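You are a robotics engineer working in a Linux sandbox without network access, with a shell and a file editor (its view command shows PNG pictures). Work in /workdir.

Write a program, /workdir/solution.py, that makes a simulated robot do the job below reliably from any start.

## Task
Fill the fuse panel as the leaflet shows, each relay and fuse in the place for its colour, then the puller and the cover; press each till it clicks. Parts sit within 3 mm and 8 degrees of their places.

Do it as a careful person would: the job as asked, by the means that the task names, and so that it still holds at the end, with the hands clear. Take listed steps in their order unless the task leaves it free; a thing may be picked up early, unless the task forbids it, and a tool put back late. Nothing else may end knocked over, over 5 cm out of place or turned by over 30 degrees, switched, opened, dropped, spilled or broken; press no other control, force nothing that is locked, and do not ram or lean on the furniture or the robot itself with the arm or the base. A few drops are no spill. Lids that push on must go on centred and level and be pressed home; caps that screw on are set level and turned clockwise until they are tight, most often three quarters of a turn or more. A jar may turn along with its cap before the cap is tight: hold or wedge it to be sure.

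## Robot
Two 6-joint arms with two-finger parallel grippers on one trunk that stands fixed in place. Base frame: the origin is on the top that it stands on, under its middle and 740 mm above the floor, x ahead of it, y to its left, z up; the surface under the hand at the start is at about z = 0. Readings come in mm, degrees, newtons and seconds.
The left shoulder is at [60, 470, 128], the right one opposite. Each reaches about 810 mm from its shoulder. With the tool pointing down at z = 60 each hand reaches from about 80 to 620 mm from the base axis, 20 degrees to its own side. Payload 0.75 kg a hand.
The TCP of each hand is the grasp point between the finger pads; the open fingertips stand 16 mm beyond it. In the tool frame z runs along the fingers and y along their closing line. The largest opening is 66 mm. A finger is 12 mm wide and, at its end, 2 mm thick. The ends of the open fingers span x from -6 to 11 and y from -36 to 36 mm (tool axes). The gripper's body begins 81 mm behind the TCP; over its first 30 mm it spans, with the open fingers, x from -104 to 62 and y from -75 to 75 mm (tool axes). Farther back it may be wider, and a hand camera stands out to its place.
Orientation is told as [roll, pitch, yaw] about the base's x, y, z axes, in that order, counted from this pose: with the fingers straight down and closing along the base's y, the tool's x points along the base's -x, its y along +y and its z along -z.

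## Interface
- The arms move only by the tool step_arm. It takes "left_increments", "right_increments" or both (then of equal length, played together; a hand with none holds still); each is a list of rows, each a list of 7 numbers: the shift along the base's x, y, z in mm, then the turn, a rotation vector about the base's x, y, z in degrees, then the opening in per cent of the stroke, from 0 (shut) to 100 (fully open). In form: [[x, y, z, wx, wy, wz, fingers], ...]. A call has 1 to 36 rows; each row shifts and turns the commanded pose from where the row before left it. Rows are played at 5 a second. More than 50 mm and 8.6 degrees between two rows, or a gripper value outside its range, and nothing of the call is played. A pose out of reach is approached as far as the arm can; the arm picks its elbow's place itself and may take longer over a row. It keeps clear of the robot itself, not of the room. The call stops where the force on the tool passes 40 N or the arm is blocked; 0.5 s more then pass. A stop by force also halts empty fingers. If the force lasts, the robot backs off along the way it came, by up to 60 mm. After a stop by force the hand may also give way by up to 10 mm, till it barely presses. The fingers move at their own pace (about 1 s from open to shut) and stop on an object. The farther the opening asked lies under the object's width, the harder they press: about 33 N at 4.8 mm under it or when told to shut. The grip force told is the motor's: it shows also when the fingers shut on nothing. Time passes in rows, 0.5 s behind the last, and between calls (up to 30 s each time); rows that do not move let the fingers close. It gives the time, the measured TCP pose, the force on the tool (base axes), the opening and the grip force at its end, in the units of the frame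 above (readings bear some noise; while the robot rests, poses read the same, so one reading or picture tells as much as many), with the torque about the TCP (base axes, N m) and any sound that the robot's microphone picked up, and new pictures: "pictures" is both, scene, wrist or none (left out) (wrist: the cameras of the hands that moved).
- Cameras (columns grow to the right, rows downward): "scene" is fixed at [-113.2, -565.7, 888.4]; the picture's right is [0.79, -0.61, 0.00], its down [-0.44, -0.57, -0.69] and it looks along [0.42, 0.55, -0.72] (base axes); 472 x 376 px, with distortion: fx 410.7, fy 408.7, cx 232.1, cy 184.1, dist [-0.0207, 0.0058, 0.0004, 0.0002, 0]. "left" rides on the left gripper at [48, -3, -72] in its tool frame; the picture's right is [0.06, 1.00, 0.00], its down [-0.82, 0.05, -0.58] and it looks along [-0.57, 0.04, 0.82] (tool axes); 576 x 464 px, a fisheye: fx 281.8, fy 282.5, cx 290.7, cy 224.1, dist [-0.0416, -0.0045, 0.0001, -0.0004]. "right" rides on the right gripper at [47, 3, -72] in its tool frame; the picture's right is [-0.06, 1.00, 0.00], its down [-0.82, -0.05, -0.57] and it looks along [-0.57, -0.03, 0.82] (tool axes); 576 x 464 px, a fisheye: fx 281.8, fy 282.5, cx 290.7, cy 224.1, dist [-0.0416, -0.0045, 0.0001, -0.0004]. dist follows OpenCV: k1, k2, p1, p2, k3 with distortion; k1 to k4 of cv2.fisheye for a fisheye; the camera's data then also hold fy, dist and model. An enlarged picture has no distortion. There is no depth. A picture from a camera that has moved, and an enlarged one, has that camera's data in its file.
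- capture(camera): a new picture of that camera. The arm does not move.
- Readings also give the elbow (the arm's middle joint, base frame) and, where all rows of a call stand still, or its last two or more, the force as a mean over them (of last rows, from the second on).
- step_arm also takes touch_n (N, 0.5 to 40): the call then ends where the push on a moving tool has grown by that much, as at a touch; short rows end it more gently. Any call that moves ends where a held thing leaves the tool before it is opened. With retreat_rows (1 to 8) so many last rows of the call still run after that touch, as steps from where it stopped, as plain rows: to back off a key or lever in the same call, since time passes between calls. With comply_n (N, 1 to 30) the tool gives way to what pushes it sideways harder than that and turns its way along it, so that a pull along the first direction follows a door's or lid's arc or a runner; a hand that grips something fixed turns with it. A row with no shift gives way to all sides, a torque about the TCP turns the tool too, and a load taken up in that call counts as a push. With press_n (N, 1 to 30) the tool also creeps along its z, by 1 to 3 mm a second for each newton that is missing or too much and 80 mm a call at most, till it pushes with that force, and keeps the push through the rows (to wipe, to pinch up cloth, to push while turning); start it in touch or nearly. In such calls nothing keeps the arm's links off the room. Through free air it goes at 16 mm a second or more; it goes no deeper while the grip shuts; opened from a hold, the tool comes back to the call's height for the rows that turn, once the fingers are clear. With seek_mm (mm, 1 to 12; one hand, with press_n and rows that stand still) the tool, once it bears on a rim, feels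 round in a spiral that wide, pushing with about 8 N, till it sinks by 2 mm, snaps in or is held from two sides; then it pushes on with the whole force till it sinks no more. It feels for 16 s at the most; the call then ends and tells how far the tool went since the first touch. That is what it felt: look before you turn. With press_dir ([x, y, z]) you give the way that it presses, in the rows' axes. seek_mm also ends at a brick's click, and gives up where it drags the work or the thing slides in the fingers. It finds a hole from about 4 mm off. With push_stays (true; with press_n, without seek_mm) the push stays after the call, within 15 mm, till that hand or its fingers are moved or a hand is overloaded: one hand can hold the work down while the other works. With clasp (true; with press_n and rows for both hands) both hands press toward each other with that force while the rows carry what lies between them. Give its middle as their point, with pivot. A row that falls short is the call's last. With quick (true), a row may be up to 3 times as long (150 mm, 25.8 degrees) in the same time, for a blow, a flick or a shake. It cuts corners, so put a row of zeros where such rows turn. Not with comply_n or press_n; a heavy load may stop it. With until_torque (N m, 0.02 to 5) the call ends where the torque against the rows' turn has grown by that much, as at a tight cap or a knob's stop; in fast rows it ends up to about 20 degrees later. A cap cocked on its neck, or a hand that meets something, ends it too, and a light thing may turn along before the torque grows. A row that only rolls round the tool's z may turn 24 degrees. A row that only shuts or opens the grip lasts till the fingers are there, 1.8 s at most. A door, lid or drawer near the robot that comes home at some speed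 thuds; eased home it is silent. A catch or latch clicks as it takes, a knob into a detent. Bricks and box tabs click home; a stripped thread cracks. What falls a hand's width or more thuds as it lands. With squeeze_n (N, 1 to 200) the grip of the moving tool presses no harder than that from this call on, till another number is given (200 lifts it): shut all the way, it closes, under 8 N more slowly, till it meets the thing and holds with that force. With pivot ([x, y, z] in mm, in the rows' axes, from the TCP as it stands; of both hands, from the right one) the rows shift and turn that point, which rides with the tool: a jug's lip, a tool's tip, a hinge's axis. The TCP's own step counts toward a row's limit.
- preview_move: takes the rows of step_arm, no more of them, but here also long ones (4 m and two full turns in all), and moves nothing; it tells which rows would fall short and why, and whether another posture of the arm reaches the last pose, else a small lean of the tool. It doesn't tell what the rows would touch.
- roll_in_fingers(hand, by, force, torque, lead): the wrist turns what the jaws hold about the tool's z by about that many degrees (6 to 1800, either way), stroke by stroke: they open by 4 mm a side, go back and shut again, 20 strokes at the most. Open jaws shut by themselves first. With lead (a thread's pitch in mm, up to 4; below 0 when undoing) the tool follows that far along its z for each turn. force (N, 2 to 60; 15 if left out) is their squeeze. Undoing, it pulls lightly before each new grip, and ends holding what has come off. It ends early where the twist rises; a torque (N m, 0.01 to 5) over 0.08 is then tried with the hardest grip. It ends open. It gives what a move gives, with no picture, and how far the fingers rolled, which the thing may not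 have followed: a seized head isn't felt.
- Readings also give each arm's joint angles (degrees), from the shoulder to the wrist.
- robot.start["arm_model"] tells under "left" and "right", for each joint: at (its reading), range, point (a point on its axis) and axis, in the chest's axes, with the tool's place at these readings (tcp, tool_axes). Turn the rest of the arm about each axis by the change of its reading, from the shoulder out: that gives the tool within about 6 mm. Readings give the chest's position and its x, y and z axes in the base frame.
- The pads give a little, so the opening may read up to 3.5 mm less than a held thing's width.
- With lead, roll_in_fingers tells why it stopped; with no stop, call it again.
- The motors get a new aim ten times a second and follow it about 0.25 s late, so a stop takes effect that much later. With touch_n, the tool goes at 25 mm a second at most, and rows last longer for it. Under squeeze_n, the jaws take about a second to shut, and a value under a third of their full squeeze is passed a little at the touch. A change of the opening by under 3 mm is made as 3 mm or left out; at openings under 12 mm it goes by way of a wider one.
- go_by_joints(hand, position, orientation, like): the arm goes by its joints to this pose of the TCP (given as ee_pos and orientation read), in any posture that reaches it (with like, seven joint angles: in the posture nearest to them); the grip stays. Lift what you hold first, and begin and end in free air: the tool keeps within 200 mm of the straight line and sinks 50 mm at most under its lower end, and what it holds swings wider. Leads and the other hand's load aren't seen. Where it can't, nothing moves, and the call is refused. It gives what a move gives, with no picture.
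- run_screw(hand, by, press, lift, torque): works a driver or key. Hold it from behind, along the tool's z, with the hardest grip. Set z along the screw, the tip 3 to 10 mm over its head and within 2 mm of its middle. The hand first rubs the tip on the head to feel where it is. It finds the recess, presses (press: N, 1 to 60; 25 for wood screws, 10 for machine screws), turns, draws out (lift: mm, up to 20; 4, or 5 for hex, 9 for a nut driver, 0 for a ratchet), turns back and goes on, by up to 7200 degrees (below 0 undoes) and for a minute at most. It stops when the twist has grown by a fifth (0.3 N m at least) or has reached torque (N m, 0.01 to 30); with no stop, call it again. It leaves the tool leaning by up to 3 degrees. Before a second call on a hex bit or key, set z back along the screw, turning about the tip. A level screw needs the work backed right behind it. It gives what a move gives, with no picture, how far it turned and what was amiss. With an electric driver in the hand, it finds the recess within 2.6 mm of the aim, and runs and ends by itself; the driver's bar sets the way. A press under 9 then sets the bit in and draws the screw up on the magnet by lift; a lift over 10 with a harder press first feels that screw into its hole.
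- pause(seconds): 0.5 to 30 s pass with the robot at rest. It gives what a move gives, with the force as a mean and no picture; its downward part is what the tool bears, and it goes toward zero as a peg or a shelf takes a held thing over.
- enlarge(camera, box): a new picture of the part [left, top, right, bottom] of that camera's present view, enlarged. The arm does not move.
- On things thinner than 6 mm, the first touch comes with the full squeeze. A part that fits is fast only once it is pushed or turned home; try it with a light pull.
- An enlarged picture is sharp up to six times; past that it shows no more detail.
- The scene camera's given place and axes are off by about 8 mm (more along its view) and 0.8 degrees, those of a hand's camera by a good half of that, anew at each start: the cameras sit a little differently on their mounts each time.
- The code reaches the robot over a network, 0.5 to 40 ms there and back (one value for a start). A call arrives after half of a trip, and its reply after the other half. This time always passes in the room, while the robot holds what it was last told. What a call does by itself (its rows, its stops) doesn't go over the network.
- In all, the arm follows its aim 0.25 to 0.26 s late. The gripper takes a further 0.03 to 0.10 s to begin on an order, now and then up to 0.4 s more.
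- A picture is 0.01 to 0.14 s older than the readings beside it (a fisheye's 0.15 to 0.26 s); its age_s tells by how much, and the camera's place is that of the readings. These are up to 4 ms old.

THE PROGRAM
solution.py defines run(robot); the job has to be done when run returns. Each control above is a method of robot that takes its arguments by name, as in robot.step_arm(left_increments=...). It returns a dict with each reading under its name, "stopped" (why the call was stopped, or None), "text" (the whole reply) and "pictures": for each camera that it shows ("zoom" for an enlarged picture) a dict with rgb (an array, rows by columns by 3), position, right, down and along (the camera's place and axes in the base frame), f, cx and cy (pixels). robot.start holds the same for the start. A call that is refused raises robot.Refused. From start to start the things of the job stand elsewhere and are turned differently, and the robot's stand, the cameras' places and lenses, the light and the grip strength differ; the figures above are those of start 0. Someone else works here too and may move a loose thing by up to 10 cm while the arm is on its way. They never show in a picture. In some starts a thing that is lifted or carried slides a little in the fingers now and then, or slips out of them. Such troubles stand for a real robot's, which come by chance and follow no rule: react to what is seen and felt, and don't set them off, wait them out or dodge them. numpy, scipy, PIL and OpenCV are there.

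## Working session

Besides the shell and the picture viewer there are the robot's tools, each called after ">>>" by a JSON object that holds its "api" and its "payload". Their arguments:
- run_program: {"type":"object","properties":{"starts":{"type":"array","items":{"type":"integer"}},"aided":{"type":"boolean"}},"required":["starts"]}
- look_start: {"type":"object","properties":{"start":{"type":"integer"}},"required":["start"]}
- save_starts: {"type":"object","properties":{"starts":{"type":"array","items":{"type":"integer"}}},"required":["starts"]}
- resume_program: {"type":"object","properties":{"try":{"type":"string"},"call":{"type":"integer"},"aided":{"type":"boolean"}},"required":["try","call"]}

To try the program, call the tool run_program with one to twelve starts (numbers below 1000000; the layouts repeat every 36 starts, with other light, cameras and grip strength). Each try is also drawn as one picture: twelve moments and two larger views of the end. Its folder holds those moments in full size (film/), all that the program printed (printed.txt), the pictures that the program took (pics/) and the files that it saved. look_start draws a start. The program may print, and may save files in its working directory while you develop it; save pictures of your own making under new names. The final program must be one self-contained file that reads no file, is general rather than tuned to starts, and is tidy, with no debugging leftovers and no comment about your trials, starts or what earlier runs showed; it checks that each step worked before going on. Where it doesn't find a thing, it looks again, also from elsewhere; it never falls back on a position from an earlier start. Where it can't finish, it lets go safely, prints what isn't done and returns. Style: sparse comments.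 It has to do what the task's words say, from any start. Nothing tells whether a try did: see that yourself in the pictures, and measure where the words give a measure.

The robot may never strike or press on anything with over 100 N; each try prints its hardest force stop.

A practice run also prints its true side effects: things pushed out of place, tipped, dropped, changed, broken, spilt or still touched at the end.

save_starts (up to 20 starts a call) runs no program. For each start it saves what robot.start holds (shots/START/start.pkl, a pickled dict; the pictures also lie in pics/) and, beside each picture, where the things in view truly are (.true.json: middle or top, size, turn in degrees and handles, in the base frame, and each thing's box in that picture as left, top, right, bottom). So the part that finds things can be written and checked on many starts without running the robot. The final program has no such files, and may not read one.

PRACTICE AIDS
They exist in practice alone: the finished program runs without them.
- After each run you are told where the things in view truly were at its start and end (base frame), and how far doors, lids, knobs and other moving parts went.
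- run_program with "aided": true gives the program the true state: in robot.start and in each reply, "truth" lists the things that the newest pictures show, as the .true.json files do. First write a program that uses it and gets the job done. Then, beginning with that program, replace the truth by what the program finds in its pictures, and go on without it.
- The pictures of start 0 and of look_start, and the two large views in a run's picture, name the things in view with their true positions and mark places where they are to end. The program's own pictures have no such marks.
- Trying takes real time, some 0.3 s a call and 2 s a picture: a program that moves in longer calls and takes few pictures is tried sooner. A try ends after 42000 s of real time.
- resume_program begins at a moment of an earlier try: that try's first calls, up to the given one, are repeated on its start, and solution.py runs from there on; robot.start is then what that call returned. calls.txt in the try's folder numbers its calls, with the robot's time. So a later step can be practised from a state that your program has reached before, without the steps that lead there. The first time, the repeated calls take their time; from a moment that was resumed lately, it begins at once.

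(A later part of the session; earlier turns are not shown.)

```bash
cd /workdir && cat src/45_body* src/50_scene* src/55_map*
```

```text
RUN_UP = np.array([0.5, 0.6, 0.6, 0.8, 0.8, 1.0]) * DEG


class HandView(View):
    def __init__(self, picture, arm):
        super().__init__(picture, arm.true() @ arm.mount, arm.gain)
        self.arm, self.q, self.opening = arm, arm.q, arm.opening

    def tool(self):
        return self.at @ inv(self.arm.mount)

    def fingers(self):
        return placed(self.tool(), finger_solids(self.opening))

    def open(self):
        """Where the camera sees past its own fingers."""
        clouds = [apply(self.tool(), half) for frame in FINGER_FRAMES for half in np.split(finger_points(self.opening, frame), 2)]
        pixels = np.stack(np.meshgrid(*map(np.arange, self.size)), -1)
        ahead = (pixels[..., 1] - self.c[1]) / self.f[1] < 0.66
        return self.holds(pixels) & ahead & ~silhouette(self, clouds, 4)


class Body:
    """The robot's controls, in terms of joint paths and views."""

    def __init__(self, robot):
        self.robot, self.reply, self.still = robot, robot.start, True
        self.arms, self.heard = [Arm(robot.start, hand) for hand in HANDS], []

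    def take(self, reply, still=False):
        self.reply = reply
        for arm in self.arms:
            arm.read(reply)
        self.still = still
        self.heard += [str(reply['heard'])] if reply.get('heard') else []
        return reply

    def glide(self, arm, q, sides=None):
        """A short move by the joints, which ends more exactly than rows do; gives the reason if stopped."""
        aim = arm.lead(q, sides_of(q - arm.q) if sides is None else sides)
        tool = arm.chain(aim)[0]
        orientation = Rotation.from_matrix(tool[:3, :3] @ DOWN).as_euler('xyz', degrees=True)
        try:
            reply = self.robot.go_by_joints(hand=arm.hand, position=tool[:3, 3].tolist(), orientation=orientation.tolist(),
                                            like=self.reply[arm.hand + '_joint angles'])
            arm.aim = aim
        except self.robot.Refused:
            reply = self.robot.step_arm(**{arm.hand + '_increments': arm.rows([aim, aim])})
        return self.take(reply)['stopped']

    def play(self, paths, rest=0, **options):
        """Moves arms along their joint paths; gives the reason if that was cut short."""
        aims = {}
        for arm, path in paths.items():
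            steps = np.diff([arm.q, *path], axis=0)
            sides = np.sign(steps) * np.abs(sides_of(np.abs(steps).sum(0)))
            aims[arm] = [arm.lead(q, s) for q, s in zip(path, sides)]
        return self.send(aims, rest, **options)

    def send(self, aims, rest=0, **options):
        rows = {arm: arm.rows(aims[arm]) for arm in aims}
        count = max(map(len, rows.values())) + rest
        for arm in aims:
            rows[arm] += [[0] * 6 + [100 * arm.grip / FULL_OPENING]] * (count - len(rows[arm]))
        for i in range(0, count, 36):
            moves = {arm.hand + '_increments': r[i:i + 36] for arm, r in rows.items()}
            reply = self.take(self.robot.step_arm(**moves, **options), rest > 0)
            reason = reply['stopped'] or next((key for key in reply if 'reach' in key), None)
            if not reason and i + 36 >= count and max(np.abs(arm.aim - arm.q).max() for arm in aims) > 12 * DEG:
                reason = 'did not get there'
            if reason:
                for arm in aims:
                    arm.aim = arm.q
                    self.glide(arm, arm.q)
                return reason
        return None

    def line_up(self, arm, tool, goal, within, tries=4):
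        """Brings the tool exactly to a pose, each joint coming from the side that the stroke to the goal goes on with."""
        q = arm.solve(tool)
        stroke = arm.solve(goal) - q
        sides = np.where(np.abs(stroke) > 0.1 * DEG, np.sign(stroke), np.where(q > arm.q, 1, -1))
        run_up = np.abs(stroke) * 8 / np.linalg.norm(goal[:3, 3] - tool[:3, 3])
        for _ in range(tries):
            stopped = self.play({arm: [q - sides * np.maximum(run_up, RUN_UP)]}) or self.glide(arm, q, sides)
            miss = twist(inv(tool @ shift(z=25)) @ arm.true() @ shift(z=25))
            if stopped or np.linalg.norm([*miss[:2], min(miss[2], 0)]) > 8:
                raise Trouble(f'something is in the way of the {arm.hand} hand')
            arm.learn(sides)
            if np.linalg.norm(miss * [1, 1, 0.5, 25, 25, 25]) < within:
                break
        return miss

    def push(self, arm, q, force):
        """Leans the aim down from q by what the joints give under this force."""
        return self.send({arm: [arm.lead(q, 0) - force * arm.jacobian(q)[2] / STIFFNESS]}, rest=1)

    def grip(self, arm, opening, **options):
        arm.grip = opening
        self.take(self.robot.step_arm(**{arm.hand + '_increments': [[0] * 6 + [100 * opening / FULL_OPENING]]}, **options), True)

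    def look(self, arm, points=None):
        """A view from the hand's camera; with points, an enlarged one that shows them."""
        if not self.still:
            self.take(self.robot.pause(seconds=0.5), True)
        if points is None:
            return HandView(self.robot.capture(camera=arm.hand)['pictures'][arm.hand], arm)
        arm.lens.at = arm.true() @ arm.mount
        pixels = arm.lens.project(points)
        low, high = pixels.min(0), pixels.max(0)
        half = np.clip((high - low).max() / 2, 48, 230)
        middle = np.clip((low + high) / 2, half, arm.lens.size - half)
        frame = [int(round(v)) for v in np.r_[middle - half, middle + half]]
        return HandView(self.robot.enlarge(camera=arm.hand, box=frame)['pictures']['zoom'], arm)


# ---------------------------------------------------------------- colours

BENCH = np.array([172.0, 138.0, 95.0])
HUES = {  # hue, its tolerance, least saturation; with the picture balanced on the bench's colour
    'red': (357, 13, 0.25), 'yellow': (56, 13, 0.25), 'green': (128, 26, 0.18),
    'teal': (180, 18, 0.3), 'blue': (218, 16, 0.45), 'purple': (275, 25, 0.22)}


def hsv(rgb):
    return cv2.cvtColor(np.asarray(rgb, np.float32) / 255, cv2.COLOR_RGB2HSV).transpose(2, 0, 1)


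def bench_gain(rgb):
    hue, sat, value = hsv(rgb)
    wood = (hue > 15) & (hue < 48) & (sat > 0.3) & (sat < 0.7) & (value > 0.25)
    return BENCH / np.median(rgb[wood], 0) if wood.mean() > 0.02 else np.ones(3)


def ramp(x, low, high):
    return np.clip((x - low) / (high - low), 0, 1)


def likeness(view, colour):
    """From 0 to 1 for each pixel."""
    hue, sat, value = view.tones
    if colour == 'wood':
        return ramp(np.abs(hue - 35), 12, 9) * ramp(sat * value, 0.13, 0.17) * ramp(np.abs(sat - 0.48), 0.23, 0.18) * ramp(value, 0.26, 0.32)
    if colour == 'black':
        return ramp(value, 0.52, 0.44) * ramp(sat * value, 0.11, 0.07)
    if colour == 'grey':
        return ramp(value, 0.28, 0.38) * ramp(sat, 0.22, 0.14)
    if colour == 'dull':
        return np.maximum(likeness(view, 'black'), ramp(sat, 0.22, 0.14) * ramp(value, 0.95, 0.8))
    if colour == 'steel':
        return ramp(cv2.GaussianBlur(sat * np.cos((hue - 210) * DEG), (0, 0), 1.5), 0.01, 0.07)
    if colour == 'white':
        return ramp(value, 0.55, 0.65) * ramp(sat, 0.28, 0.2)
    if colour == 'brass':
        like = ramp(sat + 0.022 * (hue - 38), 0.48, 0.6) * ramp(np.abs(hue - 41.5), 9, 7) * ramp(value, 0.1, 0.16)
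        return np.maximum(like, 0.7 * (view.rgb[..., :2].min(-1) > 240))
    if colour == 'orange':
        hue = hue - 14 * np.maximum(ramp(sat, 0.6, 1), (view.rgb[..., 0] > 250) * ramp(sat, 0.5, 0.56) * (hue > 24))
        return ramp(hue, 6, 10) * ramp(hue, 30, 27) * ramp(sat, 0.25, 0.35) * ramp(value, 0.2, 0.3)
    centre, tolerance, least = HUES[colour]
    off = np.abs((hue - centre + 180) % 360 - 180)
    return ramp(off, 1.3 * tolerance, 0.8 * tolerance) * ramp(sat, least - 0.06, least + 0.06) * ramp(value, 0.12, 0.2)


def blobs(weights, least):
    count, _, stats, centres = cv2.connectedComponentsWithStats((weights > 0.5).astype(np.uint8))
    return centres[1:][stats[1:, 4] >= least].reshape(-1, 2)


# ---------------------------------------------------------------- the panel as the yardstick for both arms

def align(view, points, pixels, guess, cov):
    """The pose near the guess that puts these points on these pixels, and its uncertainty."""
    at, info = guess, np.linalg.inv(cov)
    for _ in range(6):
        now = view.project(apply(at, points)).ravel()
        jac = np.array([view.project(apply(at @ from_twist(d), points)).ravel() - now for d in np.eye(6) * 1e-4]).T / 1e-4
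        normal = jac.T @ jac / 4 + info
        at = at @ from_twist(np.linalg.solve(normal, jac.T @ (pixels.ravel() - now) / 4 - info @ twist(inv(guess) @ at)))
    return at, np.linalg.inv(normal)


def sway(tool, at, mm, degrees):
    """The uncertainty of a thing's pose that comes of the tool's."""
    carry = adjoint(inv(at) @ tool)
    return carry @ spread(mm, degrees) @ carry.T


def place_camera(arm, views):
    """Corrects the camera's place on the hand by the open fingers, which stay put from view to view."""
    lens, shape, cov = arm.lens, finger_shape(FULL_OPENING), sway(arm.mount, np.eye(4), [3, 3, 5], [0.3, 0.3, 0.5])
    lens.at, lens.smooth = arm.mount, np.percentile([view.smooth for view in views], 70, axis=0).astype(np.float32)
    fits = [Fit(shape, shift(*off), cov, [lens], floor=0.03) for off in itertools.product((-12, -4, 4, 12), repeat=3)]
    fit = max(fits, key=lambda fit: fit.score)
    if fit.share < 0.8:
        raise Trouble(f'the fingers of the {arm.hand} hand are not to be made out')
    arm.mount = inv(fit.at) @ arm.mount
    for view in views:
        view.at = arm.true(view.q) @ arm.mount


def spot_panel(view, tool):
    """A first pose of the panel, from its row of coloured labels."""
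    labels = np.array([[-53, y, DECK] for kind, _, _, y in SOCKETS if kind == 'fuse'])
    pixels = {c: blobs(cv2.GaussianBlur(likeness(view, c), (0, 0), 1.2) * 1.3, 8) for c in set(FUSE_COLOURS)}
    places = {c: view.ground(p, DECK) for c, p in pixels.items()}
    best = []
    for (i, a), (j, b) in itertools.combinations(enumerate(FUSE_COLOURS), 2):
        for p, q in itertools.product(places[a], places[b]) if j - i in (2, 3, 4) else ():
            if abs(np.linalg.norm(p - q) / 22 / (j - i) - 1) < 0.25:
                gaps = [np.linalg.norm(places[c] - p - (q - p) * (k - i) / (j - i), axis=1) for k, c in enumerate(FUSE_COLOURS)]
                matches = [(k, g.argmin()) for k, g in enumerate(gaps) if len(g) and g.min() < 6]
                if len(matches) > len(best):
                    r = axes(EZ, np.cross(p - q, EZ))
                    best, guess = matches, pose(r, p - r @ labels[i])
    if len(best) < 5:
        return None
    return align(view, labels[[k for k, _ in best]], np.array([pixels[FUSE_COLOURS[k]][n] for k, n in best]),
                 guess, sway(tool, guess, 12, 3) + spread([20, 20, 0.1], [0.1, 0.1, 5]))


def calibrate(arms, sights, panel):
    """Sets the joint offsets that explain the sights of the panel, and gives its pose."""
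    prior = np.r_[np.tile([1, 1.2, 1.5, 2.5, 1.2, 3], 2) * DEG, 200, 200, 1]
    for _ in range(3):
        normal = np.diag(prior ** -2.0)
        pull = -normal @ np.r_[arms[0].offsets, arms[1].offsets, 0, 0, 0]
        for arm, q, tool, cov in sights:
            seen, model = panel @ tool, arm.chain(q + arm.offsets)[0]
            miss = np.r_[seen[:3, 3] - model[:3, 3], rotvec(seen[:3, :3] @ model[:3, :3].T)]
            carry = adjoint(shift(*-seen[:3, 3]) @ panel)
            jac, k = np.zeros((6, 15)), 6 * arms.index(arm)
            jac[:, k:k + 6] = arm.jacobian(q + arm.offsets)
            jac[:, 12:] = -carry[:, [0, 1, 5]]
            info = np.linalg.inv(carry @ cov @ carry.T + spread(1.3, 0.35))
            normal += jac.T @ info @ jac
            pull += jac.T @ info @ miss
        d = np.linalg.solve(normal, pull)
        for k, arm in enumerate(arms):
            arm.offsets = arm.offsets + d[6 * k:6 * k + 6]
        panel = panel @ from_twist(np.r_[d[12:14], 0, 0, 0, d[14]])
    return panel


# ---------------------------------------------------------------- what stands in the way

CORNER, EXTENT, CELL = np.array([-80, -740]), np.array([840, 1520]), 4
LEAFLET_SLOPE = np.tan(60 * DEG)


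def wireframe(vertices, step):
    """Points along the edges of a convex solid."""
    pairs = {pair for face in ConvexHull(vertices).simplices for pair in itertools.combinations(sorted(face), 2)}
    return np.concatenate([np.linspace(vertices[i], vertices[j], int(np.linalg.norm(vertices[i] - vertices[j]) / step) + 2)
                           for i, j in sorted(pairs)])


def thinned(points, step):
    return points[np.unique(np.rint(points / step), axis=0, return_index=True)[1]]


CUBE_FRAME = wireframe(corners(box((0, 1), (0, 1), (0, 1))), 0.1)
FINGER_FRAMES = [wireframe(FINGER, 2), wireframe(KNUCKLE, 6)]
FINGER_POINTS = np.concatenate([thinned(FINGER_FRAMES[0][FINGER_FRAMES[0][:, 2] > -8], 1.5),
                                thinned(np.concatenate(FINGER_FRAMES), 6)])
PALM_POINTS = thinned(np.concatenate([wireframe(corners(b + [[-4], [4]]), 12) for b in PALM]), 9)
PALM_POINTS = PALM_POINTS[PALM_POINTS[:, 2] > -160]


def finger_points(opening, points=FINGER_POINTS):
    return np.concatenate([(points + [0, opening / 2, 0]) * [1, side, 1] for side in (1, -1)])


def hand_points(opening):
    return np.concatenate([finger_points(opening), PALM_POINTS])


def carried(tools, points):
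    """The points as each of the poses holds them."""
    tools = np.asarray(tools, np.float32)
    return np.asarray(points, np.float32) @ tools[..., :3, :3].swapaxes(-1, -2) + tools[..., None, :3, 3]


def block_points(at, b):
    return apply(at, b[0] + CUBE_FRAME * (b[1] - b[0]))


def block_solids(blocks):
    return [box_planes(b) @ inv(at) for at, b in blocks]


def silhouette(view, clouds, grow=0):
    """The pixels that convex clouds of points cover."""
    mask = np.zeros(view.rgb.shape[:2], np.uint8)
    for points in clouds:
        points = points[apply(inv(view.at), points)[:, 2] > 4]
        if len(points) > 2:
            hull = cv2.convexHull(np.clip(view.project(points) * 4, -30000, 30000).astype(np.int32))
            cv2.fillConvexPoly(mask, hull, 1, shift=2)
    return cv2.dilate(mask, np.ones((2 * grow + 1,) * 2, np.uint8)) > 0


def shade(view, blocks, grow=0.0):
    """The pixels that boxes cover, each grown by so many mm."""
    return silhouette(view, [block_points(at, b + [[-grow], [grow]]) for at, b in blocks])


def grid(z):
    x, y = np.meshgrid(*(c + np.arange(CELL / 2, e, CELL) for c, e in zip(CORNER, EXTENT)), indexing='ij')
    return np.stack([x, y, np.full_like(x, z)], -1)


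def seen_on(view, image, points):
    """The image's values at the points, zero outside it."""
    pixels = view.project(points)
    col, row = np.moveaxis(np.clip(np.rint(pixels), 0, view.size - 1).astype(int), -1, 0)
    return image[row, col] * view.holds(pixels)


def square(cells):
    return np.ones((cells, cells), np.uint8)


class Clutter:
    """Heights of unknown things: a column ends where views show the bench or a known thing behind it."""

    LEVELS = np.array([0, 12, 24, 36, 50, 65, 80, 100, 130])

    def __init__(self):
        self.clear, self.seen = np.zeros((2, len(self.LEVELS) - 1, *(EXTENT // CELL)), np.float32)

    def carve(self, view, blocks, weight=1):
        clear = (likeness(view, 'wood') > 0.5) | shade(view, blocks, 3)
        for k, z in enumerate(self.LEVELS[:-1]):
            state = seen_on(view, view.open * (1 + clear), grid(z + 1))
            self.clear[k] += weight * (state == 2)
            self.seen[k] += weight * (state > 0)

    def beyond(self):
        """Wide areas that are not bench: the floor, the leaflets, the robot's feet."""
        strange = cv2.blur((self.clear[0] <= 0.45 * self.seen[0]).astype(np.float32), (5, 5)) > 0.4
        return cv2.morphologyEx(strange.astype(np.uint8), cv2.MORPH_OPEN, square(31)) > 0

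    def heights(self, shoulders):
        """The heights of tall things and of the bench's surroundings, and the cells that these take up."""
        beyond, cells = self.beyond(), grid(0)
        x = cells[..., 0]
        leaflet = beyond & (x > 440) & (~beyond & (x > 440) & (x < 480)).any(0)
        z = self.LEVELS[np.cumprod(self.clear <= 0.26 * self.seen, 0).sum(0)].astype(np.float32)
        z = cv2.morphologyEx(z * (cv2.dilate(beyond.astype(np.uint8), square(5)) == 0), cv2.MORPH_OPEN, square(3))
        z *= cv2.dilate(cv2.erode((z >= 65).astype(np.uint8), square(5)), square(13))
        outside = cv2.erode(beyond.astype(np.uint8), square(41)) > 0
        z = np.select([leaflet, outside, beyond], [np.cumsum(leaflet, 0) * CELL * LEAFLET_SLOPE, 600, 55], z)
        foot = np.min([np.linalg.norm((cells - p)[..., :2], axis=-1) for p in shoulders], 0)
        mast = np.linalg.norm(cells, axis=-1)
        z = np.select([foot < 88, foot < 102, foot < 125, mast < 50, (mast < 75) | (x < 20)], [200, 25, 0, 600, 0], z)
        taken = np.pad((z > 0)[1:-1, 1:-1], 1, constant_values=True) | (x < 10)
        z = cv2.dilate(z.astype(np.float32), square(3))
        return [np.kron(a, np.ones((CELL, CELL))).astype(np.float32) for a in (z, taken)]


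class Relief:
    """Heights over the bench in cells of 1 mm, from boxes set on a ground."""

    def __init__(self, blocks, ground=None):
        self.z, self.widened = np.zeros(EXTENT, np.float32) if ground is None else ground.copy(), {}
        for at, b in blocks:
            ends = apply(at, corners(b))[:, :2] - CORNER
            (i0, j0), (i1, j1) = np.clip([ends.min(0), ends.max(0) + 1], 0, EXTENT).astype(int)
            x, y = np.arange(i0, i1)[:, None] + CORNER[0] + 0.5, np.arange(j0, j1) + CORNER[1] + 0.5
            low, high = -1e3, 1e3
            for a, b_, c, d in box_planes(b) @ inv(at):
                z = -(a * x + b_ * y + d) / (c if abs(c) > 1e-6 else 1e-6)
                low, high = (low, np.minimum(high, z)) if c > -1e-6 else (np.maximum(low, z), high)
            self.z[i0:i1, j0:j1] = np.maximum(self.z[i0:i1, j0:j1], np.where(high > low, high, 0))

    def under(self, points, margin=0):
        """The greatest height within the margin of each point."""
        if margin not in self.widened:
            disc = cv2.getStructuringElement(cv2.MORPH_ELLIPSE, (2 * margin + 1,) * 2)
            self.widened[margin] = cv2.dilate(self.z, disc if margin < 8 else square(2 * margin + 1))
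        i = np.clip((points[..., 0] - CORNER[0]).astype(np.int32), 0, EXTENT[0] - 1)
        j = np.clip((points[..., 1] - CORNER[1]).astype(np.int32), 0, EXTENT[1] - 1)
        return self.widened[margin][i, j]

    def gap(self, points, margin=0):
        """The least height of each cloud of points over what lies within the margin."""
        return (points[..., 2] - self.under(points, margin)).min(-1)
```

```bash
cd /workdir && cat src/60_find*
```

```text
# ---------------------------------------------------------------- finding things

def plan_view(views, colour, z):
    """How far the views agree on a colour, for each cell of a level."""
    points = grid(z)
    seen = sum(seen_on(view, view.open, points) for view in views)
    return (sum(seen_on(view, view.open * likeness(view, colour), points) for view in views) / (seen + 0.3)).astype(np.float32)


def rectangles(image, size, rim, allowed, count):
    """The best places of a rectangle that is filled in the image and has an empty rim: (score, pose)."""
    reach = int((np.hypot(*size) / 2 + rim) / CELL) + 1
    offsets = np.stack(np.meshgrid(*[np.arange(-reach, reach + 1) * CELL] * 2, indexing='ij'), -1)
    yaws, scores = np.arange(0, 180, 4), []
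    for yaw in yaws:
        out = (np.abs(offsets @ about(2, yaw * DEG)[:2, :2]) - np.array(size) / 2).max(-1)
        inner, outer = ramp(out, 2, -2), ramp(out, 0, 4) * (out < rim)
        scores.append(cv2.filter2D(image, -1, (inner / inner.sum() - outer / outer.sum()).astype(np.float32)))
    best, found = np.max(scores, 0) * allowed, []
    for _ in range(count):
        cell = np.unravel_index(best.argmax(), best.shape)
        yaw = yaws[np.argmax([score[cell] for score in scores])]
        found.append((best[cell], pose(about(2, yaw * DEG), grid(0)[cell])))
        best[np.linalg.norm(grid(0) - grid(0)[cell], axis=-1) < max(size) * 0.7] = 0
    return found


KINDS = {'black': 'cube', 'grey': 'cube', 'purple': 'slim', 'teal': 'slim',
         'orange': 'fuse', 'yellow': 'fuse', 'blue': 'fuse', 'green': 'fuse', 'red': 'fuse', 'white': 'puller'}
PULLER_SLOT = shift(55.5, -26.5, 4)  # in its carrier
LATTICE = np.array(list(itertools.product(np.linspace(-0.5, 0.5, 4), repeat=3)))
QUARTER_TURNS = Rotation.create_group('O').as_matrix().round()


def size_of(kind):
    return BODY[kind][1] - BODY[kind][0]


def enclosed(view, sums, size, r, p):
    """The evidence within the outlines of boxes (rotations r, middles p), from its sums along the rows."""
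    signs = np.array(list(itertools.product((-1, 1), repeat=3)))
    ends = view.project(signs * size / 2 @ r.swapaxes(1, 2) + p[:, None])
    eye = np.einsum('nji,nj->ni', r, view.at[:3, 3] - p)
    total, steps = np.zeros(len(r)), (np.arange(8)[:, None] + 0.5) / 8
    for k, (a, sign) in itertools.product(range(3), enumerate(signs)):
        if sign[k] < 0:
            i, j, b = (k + 1) % 3, (k + 2) % 3, a + (4 >> k)
            facing = (eye[:, i] * sign[i] > size[i] / 2) * 1 - (eye[:, j] * sign[j] > size[j] / 2)
            way = ends[:, b] - ends[:, a]
            col, row = np.moveaxis(np.clip(ends[:, a, None] + steps * way[:, None] + 0.5, 0, view.size - 1).astype(int), -1, 0)
            total -= sign[i] * sign[j] * facing * sums[row, col].mean(1) * way[:, 1]
    return total


def box_poses(view, evidence, patch, size, terrain, level):
    """Poses of a box resting on the terrain whose outline fills the patch, the best first: (score, pose)."""
    rng = np.random.default_rng(0)
    near = cv2.dilate(patch.astype(np.uint8), square(9)) > 0
    sums = np.cumsum(np.where(near, evidence, np.minimum(evidence, 0)), 1)
    centre, area = np.mean(np.nonzero(patch), 1)[::-1], patch.sum()

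    def gap(r, p):
        return terrain.gap(LATTICE * size @ r.swapaxes(1, 2) + p[:, None])

    def score(r, p):
        height = gap(r, p)
        return (enclosed(view, sums, size, r, p) / area - 0.04 * np.maximum(-1.5 - height, 0)
                - 0.008 * np.maximum(height - 2, 0))

    if level:
        r = (about(2, np.arange(0, 180, 5) * DEG)[:, None] @ [np.eye(3), about(0, np.pi / 2), about(1, np.pi / 2)]).reshape(-1, 3, 3)
    else:
        r = Rotation.random(2500, 0).as_matrix()
    z = np.full(len(r), size.min() / 2)
    for _ in range(3):
        p = view.ground(np.tile(centre, (len(r), 1)), z[:, None])
        z = z - np.clip(gap(r, p), -8, 8)
    scores = score(r, p)
    best = [k + 3 * n for k in range(3) for n in np.argsort(-scores[k::3])[:7 if level else 14]]
    r, p = r[best], p[best]
    for step in (1, 0.7, 0.5, 0.35, 0.25, 0.15, 0.1):
        d = rng.standard_normal((len(r), 40, 6)) * step * np.r_[2.5, 2.5, 2, np.array([not level, not level, 0.6]) * 8 * DEG]
        d[:, 0] = 0
        rs = Rotation.from_rotvec(d[..., 3:].reshape(-1, 3)).as_matrix() @ np.repeat(r, 40, 0)
        ps = (p[:, None] + d[..., :3]).reshape(-1, 3)
        scores = score(rs, ps)
        best = scores.reshape(-1, 40).argmax(1) + 40 * np.arange(len(r))
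        r, p, scores = rs[best], ps[best], scores[best]
    found = []
    for k in np.argsort(-scores):
        if all(np.abs(np.abs(r[k].T @ at[:3, :3]) * size - np.diag(size)).max() > 5 for _, at in found):
            found.append((scores[k], pose(r[k], p[k])))
    return [(score, at) for score, at in found[:6] if score > found[0][0] - 0.3]


def turned_alike(kind, at, within=3.5):
    """The poses in which a part's body takes up the same room as in this one."""
    size, middle = size_of(kind), shift(*BODY[kind].mean(0))
    turns = [r for r in QUARTER_TURNS if np.abs(np.abs(r) @ size - size).max() < within]
    return [at @ middle @ pose(r) @ inv(middle) for r in turns if kind in KEYED or r[0, 0] > 0]


def at_rest(view, at, kind, terrain, level):
    """The pose slid along the line of sight onto the terrain; a level one is trued up."""
    middle = shift(*BODY[kind].mean(0))
    at = at @ middle
    if level:
        up = at[:3, :3] @ at[2, :3].round()
        at[:3, :3] = rot(np.cross(unit(up), EZ)) @ at[:3, :3]
    points = apply(at, LATTICE * size_of(kind))
    gap = points[:, 2].min() - np.percentile(terrain.under(points), 70) if level else np.clip(terrain.gap(points), -3, 3)
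    sight = at[:3, 3] - view.at[:3, 3]
    return shift(*-sight / sight[2] * gap) @ at @ inv(middle)


def on_blades(view, at, kind):
    """A relay that stands upright on the bench does so on its blades."""
    sight = apply(at, BODY[kind].mean(0)) - view.at[:3, 3]
    return shift(*sight / sight[2] * (BLADE - at[2, 3])) @ at if kind in KEYED and at[2, 2] > 0.97 and at[2, 3] < 10 else at


def turned_fits(kind, guesses, mm, degrees, view, screens):
    """A fit from each guess; brass where a relay's blades should show adds to its support."""
    brass = likeness(view, 'brass') - 0.3
    for guess in guesses:
        cov = sway(shift(*guess[:3, 3]), guess, mm, degrees)
        fit = Fit(SHAPES[kind], guess, cov, [view], screens, floor=0.03, searches=0)
        if kind in KEYED:
            eye = apply(inv(fit.at), view.at[:3, 3])
            body, *blades = [(fit.at, b) for b in SHAPES[kind].boxes]
            showing = shade(view, blades) & view.open & ~shade(view, [body] * int(eye[2] > 0))
            fit.support += brass[showing].sum() * (eye @ eye) / view.f.prod() / 4
        yield fit


def fit_part(view, evidence, patch, kind, terrain, may_lean):
    """The part that a patch shows: its pose, and from 0 to 1 how well that fits."""
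    size, middle, options = size_of(kind), shift(*BODY[kind].mean(0)), []
    screens, near = view.fingers(), cv2.dilate(patch.astype(np.uint8), square(9)) > 0
    for level in (True, False)[:1 + may_lean]:
        for filled, at in box_poses(view, evidence, patch, size, terrain, level):
            cov = sway(shift(*at[:3, 3]), at @ inv(middle), *((2, [0.8, 0.8, 5]) if level else (1.5, 5)))
            fit = Fit(BARE[kind], at @ inv(middle), cov, [view], screens, floor=0.03, searches=1)
            inside = shade(view, [(fit.at, BODY[kind])])
            filled = (evidence * inside * (near | (evidence < 0))).sum() / patch.sum()
            options.append((filled + 1.5 * fit.score + 0.1 * level, filled, fit, level))
            _, filled, fit, best_level = max(options, key=lambda option: option[0])
            if filled > 0.9 and fit.share > 0.9:
                break
        if filled > 0.88 and fit.share > 0.88:
            break
    at, level = fit.at, best_level

    def worth(fit):
        sunk = -terrain.gap(apply(fit.at, [[0, 0, 2 - BLADE * bool(BLADES[kind])]]))
        return fit.support - 2 * max(sunk, 0) * (fit.at[2, 2] < 0.97 or fit.at[2, 3] < 8)

    guesses = [on_blades(view, guess, kind) for guess in turned_alike(kind, at)]
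    fit = max(turned_fits(kind, guesses, 1, [1, 1, 2] if level else 3, view, screens), key=worth)
    at = at_rest(view, fit.at, kind, terrain, level and np.abs(fit.at[2, :3]).max() > 0.993)
    return on_blades(view, at, kind), min(filled + 0.15, fit.share)


def halves(patch):
    pixels = np.argwhere(patch) - np.argwhere(patch).mean(0)
    first = np.zeros_like(patch)
    first[patch] = pixels @ np.linalg.svd(pixels, full_matrices=False)[2][0] > 0
    return [first, patch & ~first]


def apart(a, b):
    return np.linalg.norm((a.middle() - b.middle())[:2])


def overlap(a, b):
    return apart(a, b) < (18 if 'cube' in (a.kind, b.kind) else 8)


def at_seat(thing, seat):
    return thing.middle()[2] > DECK and np.abs(apply(inv(seat), thing.middle())[:2]).max() < 30 + 12 * (thing.kind == 'cube')


def blocks_of(things):
    return [block for thing in things if thing for block in thing.blocks()]


def flat(at):
    return pose(axes(EZ, at[:3, 0]), at[:3, 3] * [1, 1, 0])


def fit_cover(at, view):
    return Fit(SHAPES['cover'], at, spread([5, 5, 2], [0.7, 0.7, 4]), [view], view.fingers(), floor=0.025)


def find_cover(views, allowed):
    """Tries the cover's shape wherever the views show a colourless bar at its handle's height over the bench."""
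    best, least = None, 0.66
    allowed = allowed & (cv2.blur(plan_view(views, 'wood', 0), (25, 25)) > 0.4)
    for _, at in rectangles(plan_view(views, 'dull', 72), (16, 70), 10, allowed, 10):
        showing = [view for view in views if seen_on(view, view.open, apply(at, corners(HANDLE))).all()]
        fits = [fit_cover(at, view) for view in sorted(showing, key=lambda view: np.linalg.norm((view.at - at)[:3, 3]))[:3]]
        fits = sorted(fits, key=lambda fit: -fit.share)[:2]
        if fits and np.mean([fit.share for fit in fits]) > least:
            best, least = Thing('cover', 'clear', flat(fits[0].at)), np.mean([fit.share for fit in fits])
            best.merit = least
    return best


class Scene:
    """What is where on the bench."""

    def __init__(self):
        self.panel, self.cover, self.face = None, None, panel_shape()
        self.carriers, self.loose, self.seated = [], [], []
        self.ground, self.outside = np.zeros(EXTENT, np.float32), Relief([])

    def due(self):
        """The kind, colour and seat of what goes in next."""
        kind, colour, x, y = STEPS[len(self.seated)]
        return kind, colour, self.panel.at @ shift(x, y, SEAT_Z[kind])

    def colours(self):
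        """Those still to be found; a stray puller is only told from the rest once they are gone."""
        return {colour for _, colour, _, _ in SOCKETS[len(self.seated):-1]} or {'white'}

    def fixtures(self):
        return blocks_of([self.panel, self.cover, *self.carriers, *self.seated])

    def relief(self, without=None):
        things = [self.panel, self.cover, *self.carriers, *self.seated, *self.loose]
        return Relief(blocks_of(thing for thing in things if thing is not without), self.ground)

    def terrain(self):
        """What a loose part can lie on."""
        return Relief([(at, b + [[1.5, 1.5, 0], [-1.5, -1.5, 0]]) for at, b in self.fixtures()])

    def seat(self, thing):
        self.seated.append(thing)
        self.face.join(thing.shape, apply(inv(self.panel.at), thing.at[:3, 3]), 0.3 if thing.colour == 'black' else 0.7)

    def forget(self, thing):
        if thing is self.cover:
            self.cover = None
        else:
            self.loose.remove(thing)

    def remember(self, thing):
        if thing.kind == 'cover':
            self.cover = thing
        else:
            self.loose.append(thing)

    def map(self, views, shoulders):
        """Finds all but the panel anew in wide views."""
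        cells = grid(0)
        allowed = (Relief(self.panel.blocks()).under(cells, 20) == 0) & (cells[..., 0] > 120) & (cells[..., 0] < 580)
        self.carriers = [Thing('carrier', 'grey', Fit(SHAPES['carrier'], at, spread([3, 3, 0.3], [0.1, 0.1, 2]), views).at)
                         for score, at in rectangles(plan_view(views, 'grey', 16), (168, 100), 12, allowed, 2) if score > 0.55]
        self.cover = find_cover(views, allowed) or self.cover
        clutter = Clutter()
        for view in views:
            clutter.carve(view, self.fixtures())
        self.ground, taken = clutter.heights(shoulders)
        self.outside = Relief([], taken)
        slots = [carrier.at @ turn(EZ, angle) @ PULLER_SLOT for carrier in self.carriers for angle in (0, 180)]
        self.loose = self.hints(views) + self.pullers(views, slots) * (len(self.seated) < len(SOCKETS))

    def evidences(self, view):
        """For each colour and pixel: 1 where a loose part shows, below 0 where none can be, 0 where that is unknown."""
        dark = shade(view, [block for block in blocks_of([self.panel, self.cover, *self.seated]) if block[1] is not BASE], 1.5)
        plate, carriers = shade(view, [(self.panel.at, BASE)], 1.5), shade(view, blocks_of(self.carriers), 1.5)
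        labels = shade(view, [(self.panel.at, box((-62, -44), 180, (DECK - 1, DECK + 1)))], 1)
        steel = likeness(view, 'steel') * (plate & ~dark)
        against = 0.15 + 0.85 * np.maximum(likeness(view, 'wood') * ramp(view.tones[2], 0.3, 0.5), steel) + 0.3 * (dark | carriers)
        for colour in self.colours():
            like = likeness(view, colour) * (1 - steel * (colour in ('black', 'grey', 'white')))
            seated = shade(view, blocks_of(thing for thing in self.seated if thing.colour == colour or colour == 'white'), 2)
            doubt = {'black': dark, 'grey': dark | carriers, 'white': carriers | labels}.get(colour, labels & (like > 0.3))
            doubt = doubt | seated | ~view.open
            yield colour, np.where(doubt, 0, like - (1 - like) * against).astype(np.float32)

    def spots(self, view, evidence, kind, terrain):
        """Patches on the bench that are about as large as such a part: mask, place, area in parts."""
        width, thick, height = size_of(kind)
        per_mm = view.f[0] / (view.at[2, 3] - thick)
        mask = cv2.morphologyEx((evidence > 0.1).astype(np.uint8), cv2.MORPH_CLOSE, square(int(1.5 * per_mm) + 1))
        mask = cv2.morphologyEx(mask, cv2.MORPH_OPEN, square(int((10 if kind == 'cube' else 3) * per_mm) + 1))
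        _, labels, stats, centres = cv2.connectedComponentsWithStats(mask)
        for k in np.flatnonzero(stats[:, 4] > 20)[1:]:
            ray = view.ground(np.tile(centres[k], (40, 1)), np.arange(78, -1, -2)[:, None] + 0.7 * thick)
            place = ray[np.argmax(ray[:, 2] - 0.7 * thick <= terrain.under(ray) + 0.01)]
            pixel = view.rays(centres[k] + [[0, 0], [1, 0], [0, 1]]) * np.linalg.norm(place - view.at[:3, 3])
            area = stats[k, 4] * np.linalg.norm(np.cross(*(pixel[1:] - pixel[0]))) / (width * height)
            if 0.3 + 0.2 * (kind == 'cube') < area < 3.4 and not self.outside.under(place, 10 * (kind == 'cube')):
                yield labels == k, place, area

    def hints(self, views):
        """Places where wide views agree on a patch of a part's colour."""
        terrain, found, spots = self.terrain(), [], {colour: [] for colour in KINDS}
        for view in views:
            for colour, evidence in self.evidences(view):
                spots[colour] += [place for _, place, _ in self.spots(view, evidence, KINDS[colour], terrain)]
        for colour, kind in KINDS.items():
            places = np.reshape(spots[colour], (-1, 3))
            while len(places):
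                near = np.linalg.norm((places[:, None] - places)[..., :2], axis=-1) < 13
                members = near[near.sum(1).argmax()]
                place = places[members].mean(0)
                places = places[np.linalg.norm((places - place)[:, :2], axis=1) > 20]
                thing = Thing(kind, colour, shift(*place - BODY[kind].mean(0)), False)
                thing.merit = members.sum() / (sum(seen_on(view, view.open, place) for view in views) + 0.5)
                thing.colour = 'brown' if colour == 'orange' and self.on_carrier(place) else colour
                found += [thing] * bool(thing.merit > 0.15 and members.sum() >= min(2, len(views)))
        return found

    def parts(self, view):
        """The loose parts that show whole in an enlarged view."""
        terrain, found, shut = self.terrain(), [], cv2.dilate((~view.open).astype(np.uint8), square(5)) > 0
        spots = [(colour, evidence, *spot) for colour, evidence in self.evidences(view)
                 for spot in self.spots(view, evidence, KINDS[colour], terrain)]
        for colour, evidence, patch, place, area in spots:
            if (patch & shut).any():
                continue
            kind, several = KINDS[colour], area > (2.3 if KINDS[colour] == 'cube' else 1.7)
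            crowded = several or sum(np.linalg.norm(other[3] - place) < 36 for other in spots) > 1
            for piece in halves(patch) if several else [patch]:
                at, merit = fit_part(view, evidence, piece, kind, terrain, crowded or terrain.under(place, 26) > 0)
                found.append(Thing(kind, colour, at, merit > 0.74))
                found[-1].merit, found[-1].colour = merit, self.true_colour(view, found[-1])
        found.sort(key=lambda thing: -thing.merit)
        return [thing for k, thing in enumerate(found) if not any(overlap(thing, other) for other in found[:k])]

    def true_colour(self, view, thing):
        """Tells black from grey, and orange from the brown of the spare fuse in its carrier."""
        value = np.median(np.r_[view.tones[2][shade(view, [(thing.at, BODY[thing.kind])], -1.5)], 0.5])
        if thing.kind == 'cube':
            return 'grey' if value > 0.58 else 'black'
        return 'brown' if thing.colour == 'orange' and value < 0.85 and self.on_carrier(thing.middle()) else thing.colour

    def on_carrier(self, place):
        return any((np.abs(apply(inv(thing.at), place)[:2]) < thing.shape.boxes[0][1, :2]).all() for thing in self.carriers)

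    def pullers(self, views, slots):
        """How well a puller standing at each of these poses fits the views."""
        found = []
        for at in slots:
            screens = block_solids([(at, box(60, 60, (-4, 11.5)))]) + views[0].fingers() * (len(views) == 1)
            fit = Fit(SHAPES['puller'], at, spread([3.5, 3.5, 0.2], [1, 1, 3]), views, screens, floor=0.03)
            top = apply(fit.at, LATTICE * [8, 4, 0] + [0, 0, HEIGHT['puller']])
            white = max(seen_on(view, likeness(view, 'white'), top).mean() for view in views)
            found.append(Thing('puller', 'white', fit.at, len(views) == 1 and fit.share * white > 0.6 and fit.count > 26))
            found[-1].merit = min(fit.share * white, 0.75)
        return found

    def at_socket(self, view):
        """The part that is due, as it would stand loose in its socket or lean there."""
        kind, colour, seat = self.due()
        screens, like, found = view.fingers() + block_solids(self.fixtures()), likeness(view, colour), []
        tips = shift(z=-BLADE * bool(BLADES[kind]))
        for height, tilt in ((4, 0), (10, 0), (10, -14), (10, 14), (10, -28), (10, 28)):
            at = seat @ shift(z=height) @ tips @ turn(EX, tilt) @ inv(tips)
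            fit = Fit(SHAPES[kind], at, spread([1.5, 2, 2.5], [6, 4, 4]), [view], screens, floor=0.03)
            coloured = np.mean(np.r_[like[shade(view, [(fit.at, BODY[kind])])], 0])
            found.append(Thing(kind, colour, fit.at))
            found[-1].merit = min(fit.share, coloured + 0.25) * (fit.count > 40)
        return max(found, key=lambda thing: thing.merit)

    def update(self, close, wide):
        """Takes in a close look: what it shows replaces what was thought to be there."""
        def in_view(thing):
            return seen_on(close, close.open, thing.middle() + corners(box(30, 30, 0))).all()

        slots = [thing.at for thing in self.loose if thing.kind == 'puller' and self.on_carrier(thing.middle()) and in_view(thing)]
        found = self.parts(close) + [thing for thing in self.pullers([close], slots) if thing.merit > 0.5]
        kind, colour, seat = self.due()
        if kind in BODY and any(thing.colour == colour and at_seat(thing, seat) and in_view(thing) for thing in self.loose):
            standing = self.at_socket(close)
            if standing.merit > 0.72:
                found = [standing] + [thing for thing in found if thing.colour != colour or not at_seat(thing, seat)]
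        wood = likeness(close, 'wood')
        for old in list(self.loose):
            heirs = [new for new in found if overlap(new, old) or (new.colour == old.colour and apart(new, old) < 22)]
            if heirs:
                new = min(heirs, key=lambda thing: apart(thing, old) - 10 * (thing.colour == old.colour))
                if old.sure and old.fresh and old.merit > new.merit + 0.05 and new.colour == old.colour:
                    found.remove(new)
                    continue
                new.sights, new.shunned = max(new.sights, old.sights, key=len), old.shunned
                self.loose.remove(old)
            elif in_view(old):
                old.sure, old.merit = False, old.merit / 2
                bare = seen_on(close, wood, old.middle() + LATTICE * [16, 16, 0]).mean() > 0.85
                rolled = at_seat(old, seat) and any(new.colour == old.colour and new.sure for new in found)
                if bare or rolled or old.merit < 0.1 or old.kind == 'puller':
                    self.loose.remove(old)
        for thing in found:
            thing.fresh = True
        self.loose += found
        wanted = [colour for _, colour, _, _ in SOCKETS[len(self.seated):]]
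        for thing in self.hints([wide]):
            known = sum(other.colour == thing.colour and other.merit > 0.3 for other in self.loose)
            if known < wanted.count(thing.colour) and not in_view(thing) and all(apart(thing, other) > 22 for other in self.loose):
                thing.merit = 0.3
                self.loose.append(thing)
```

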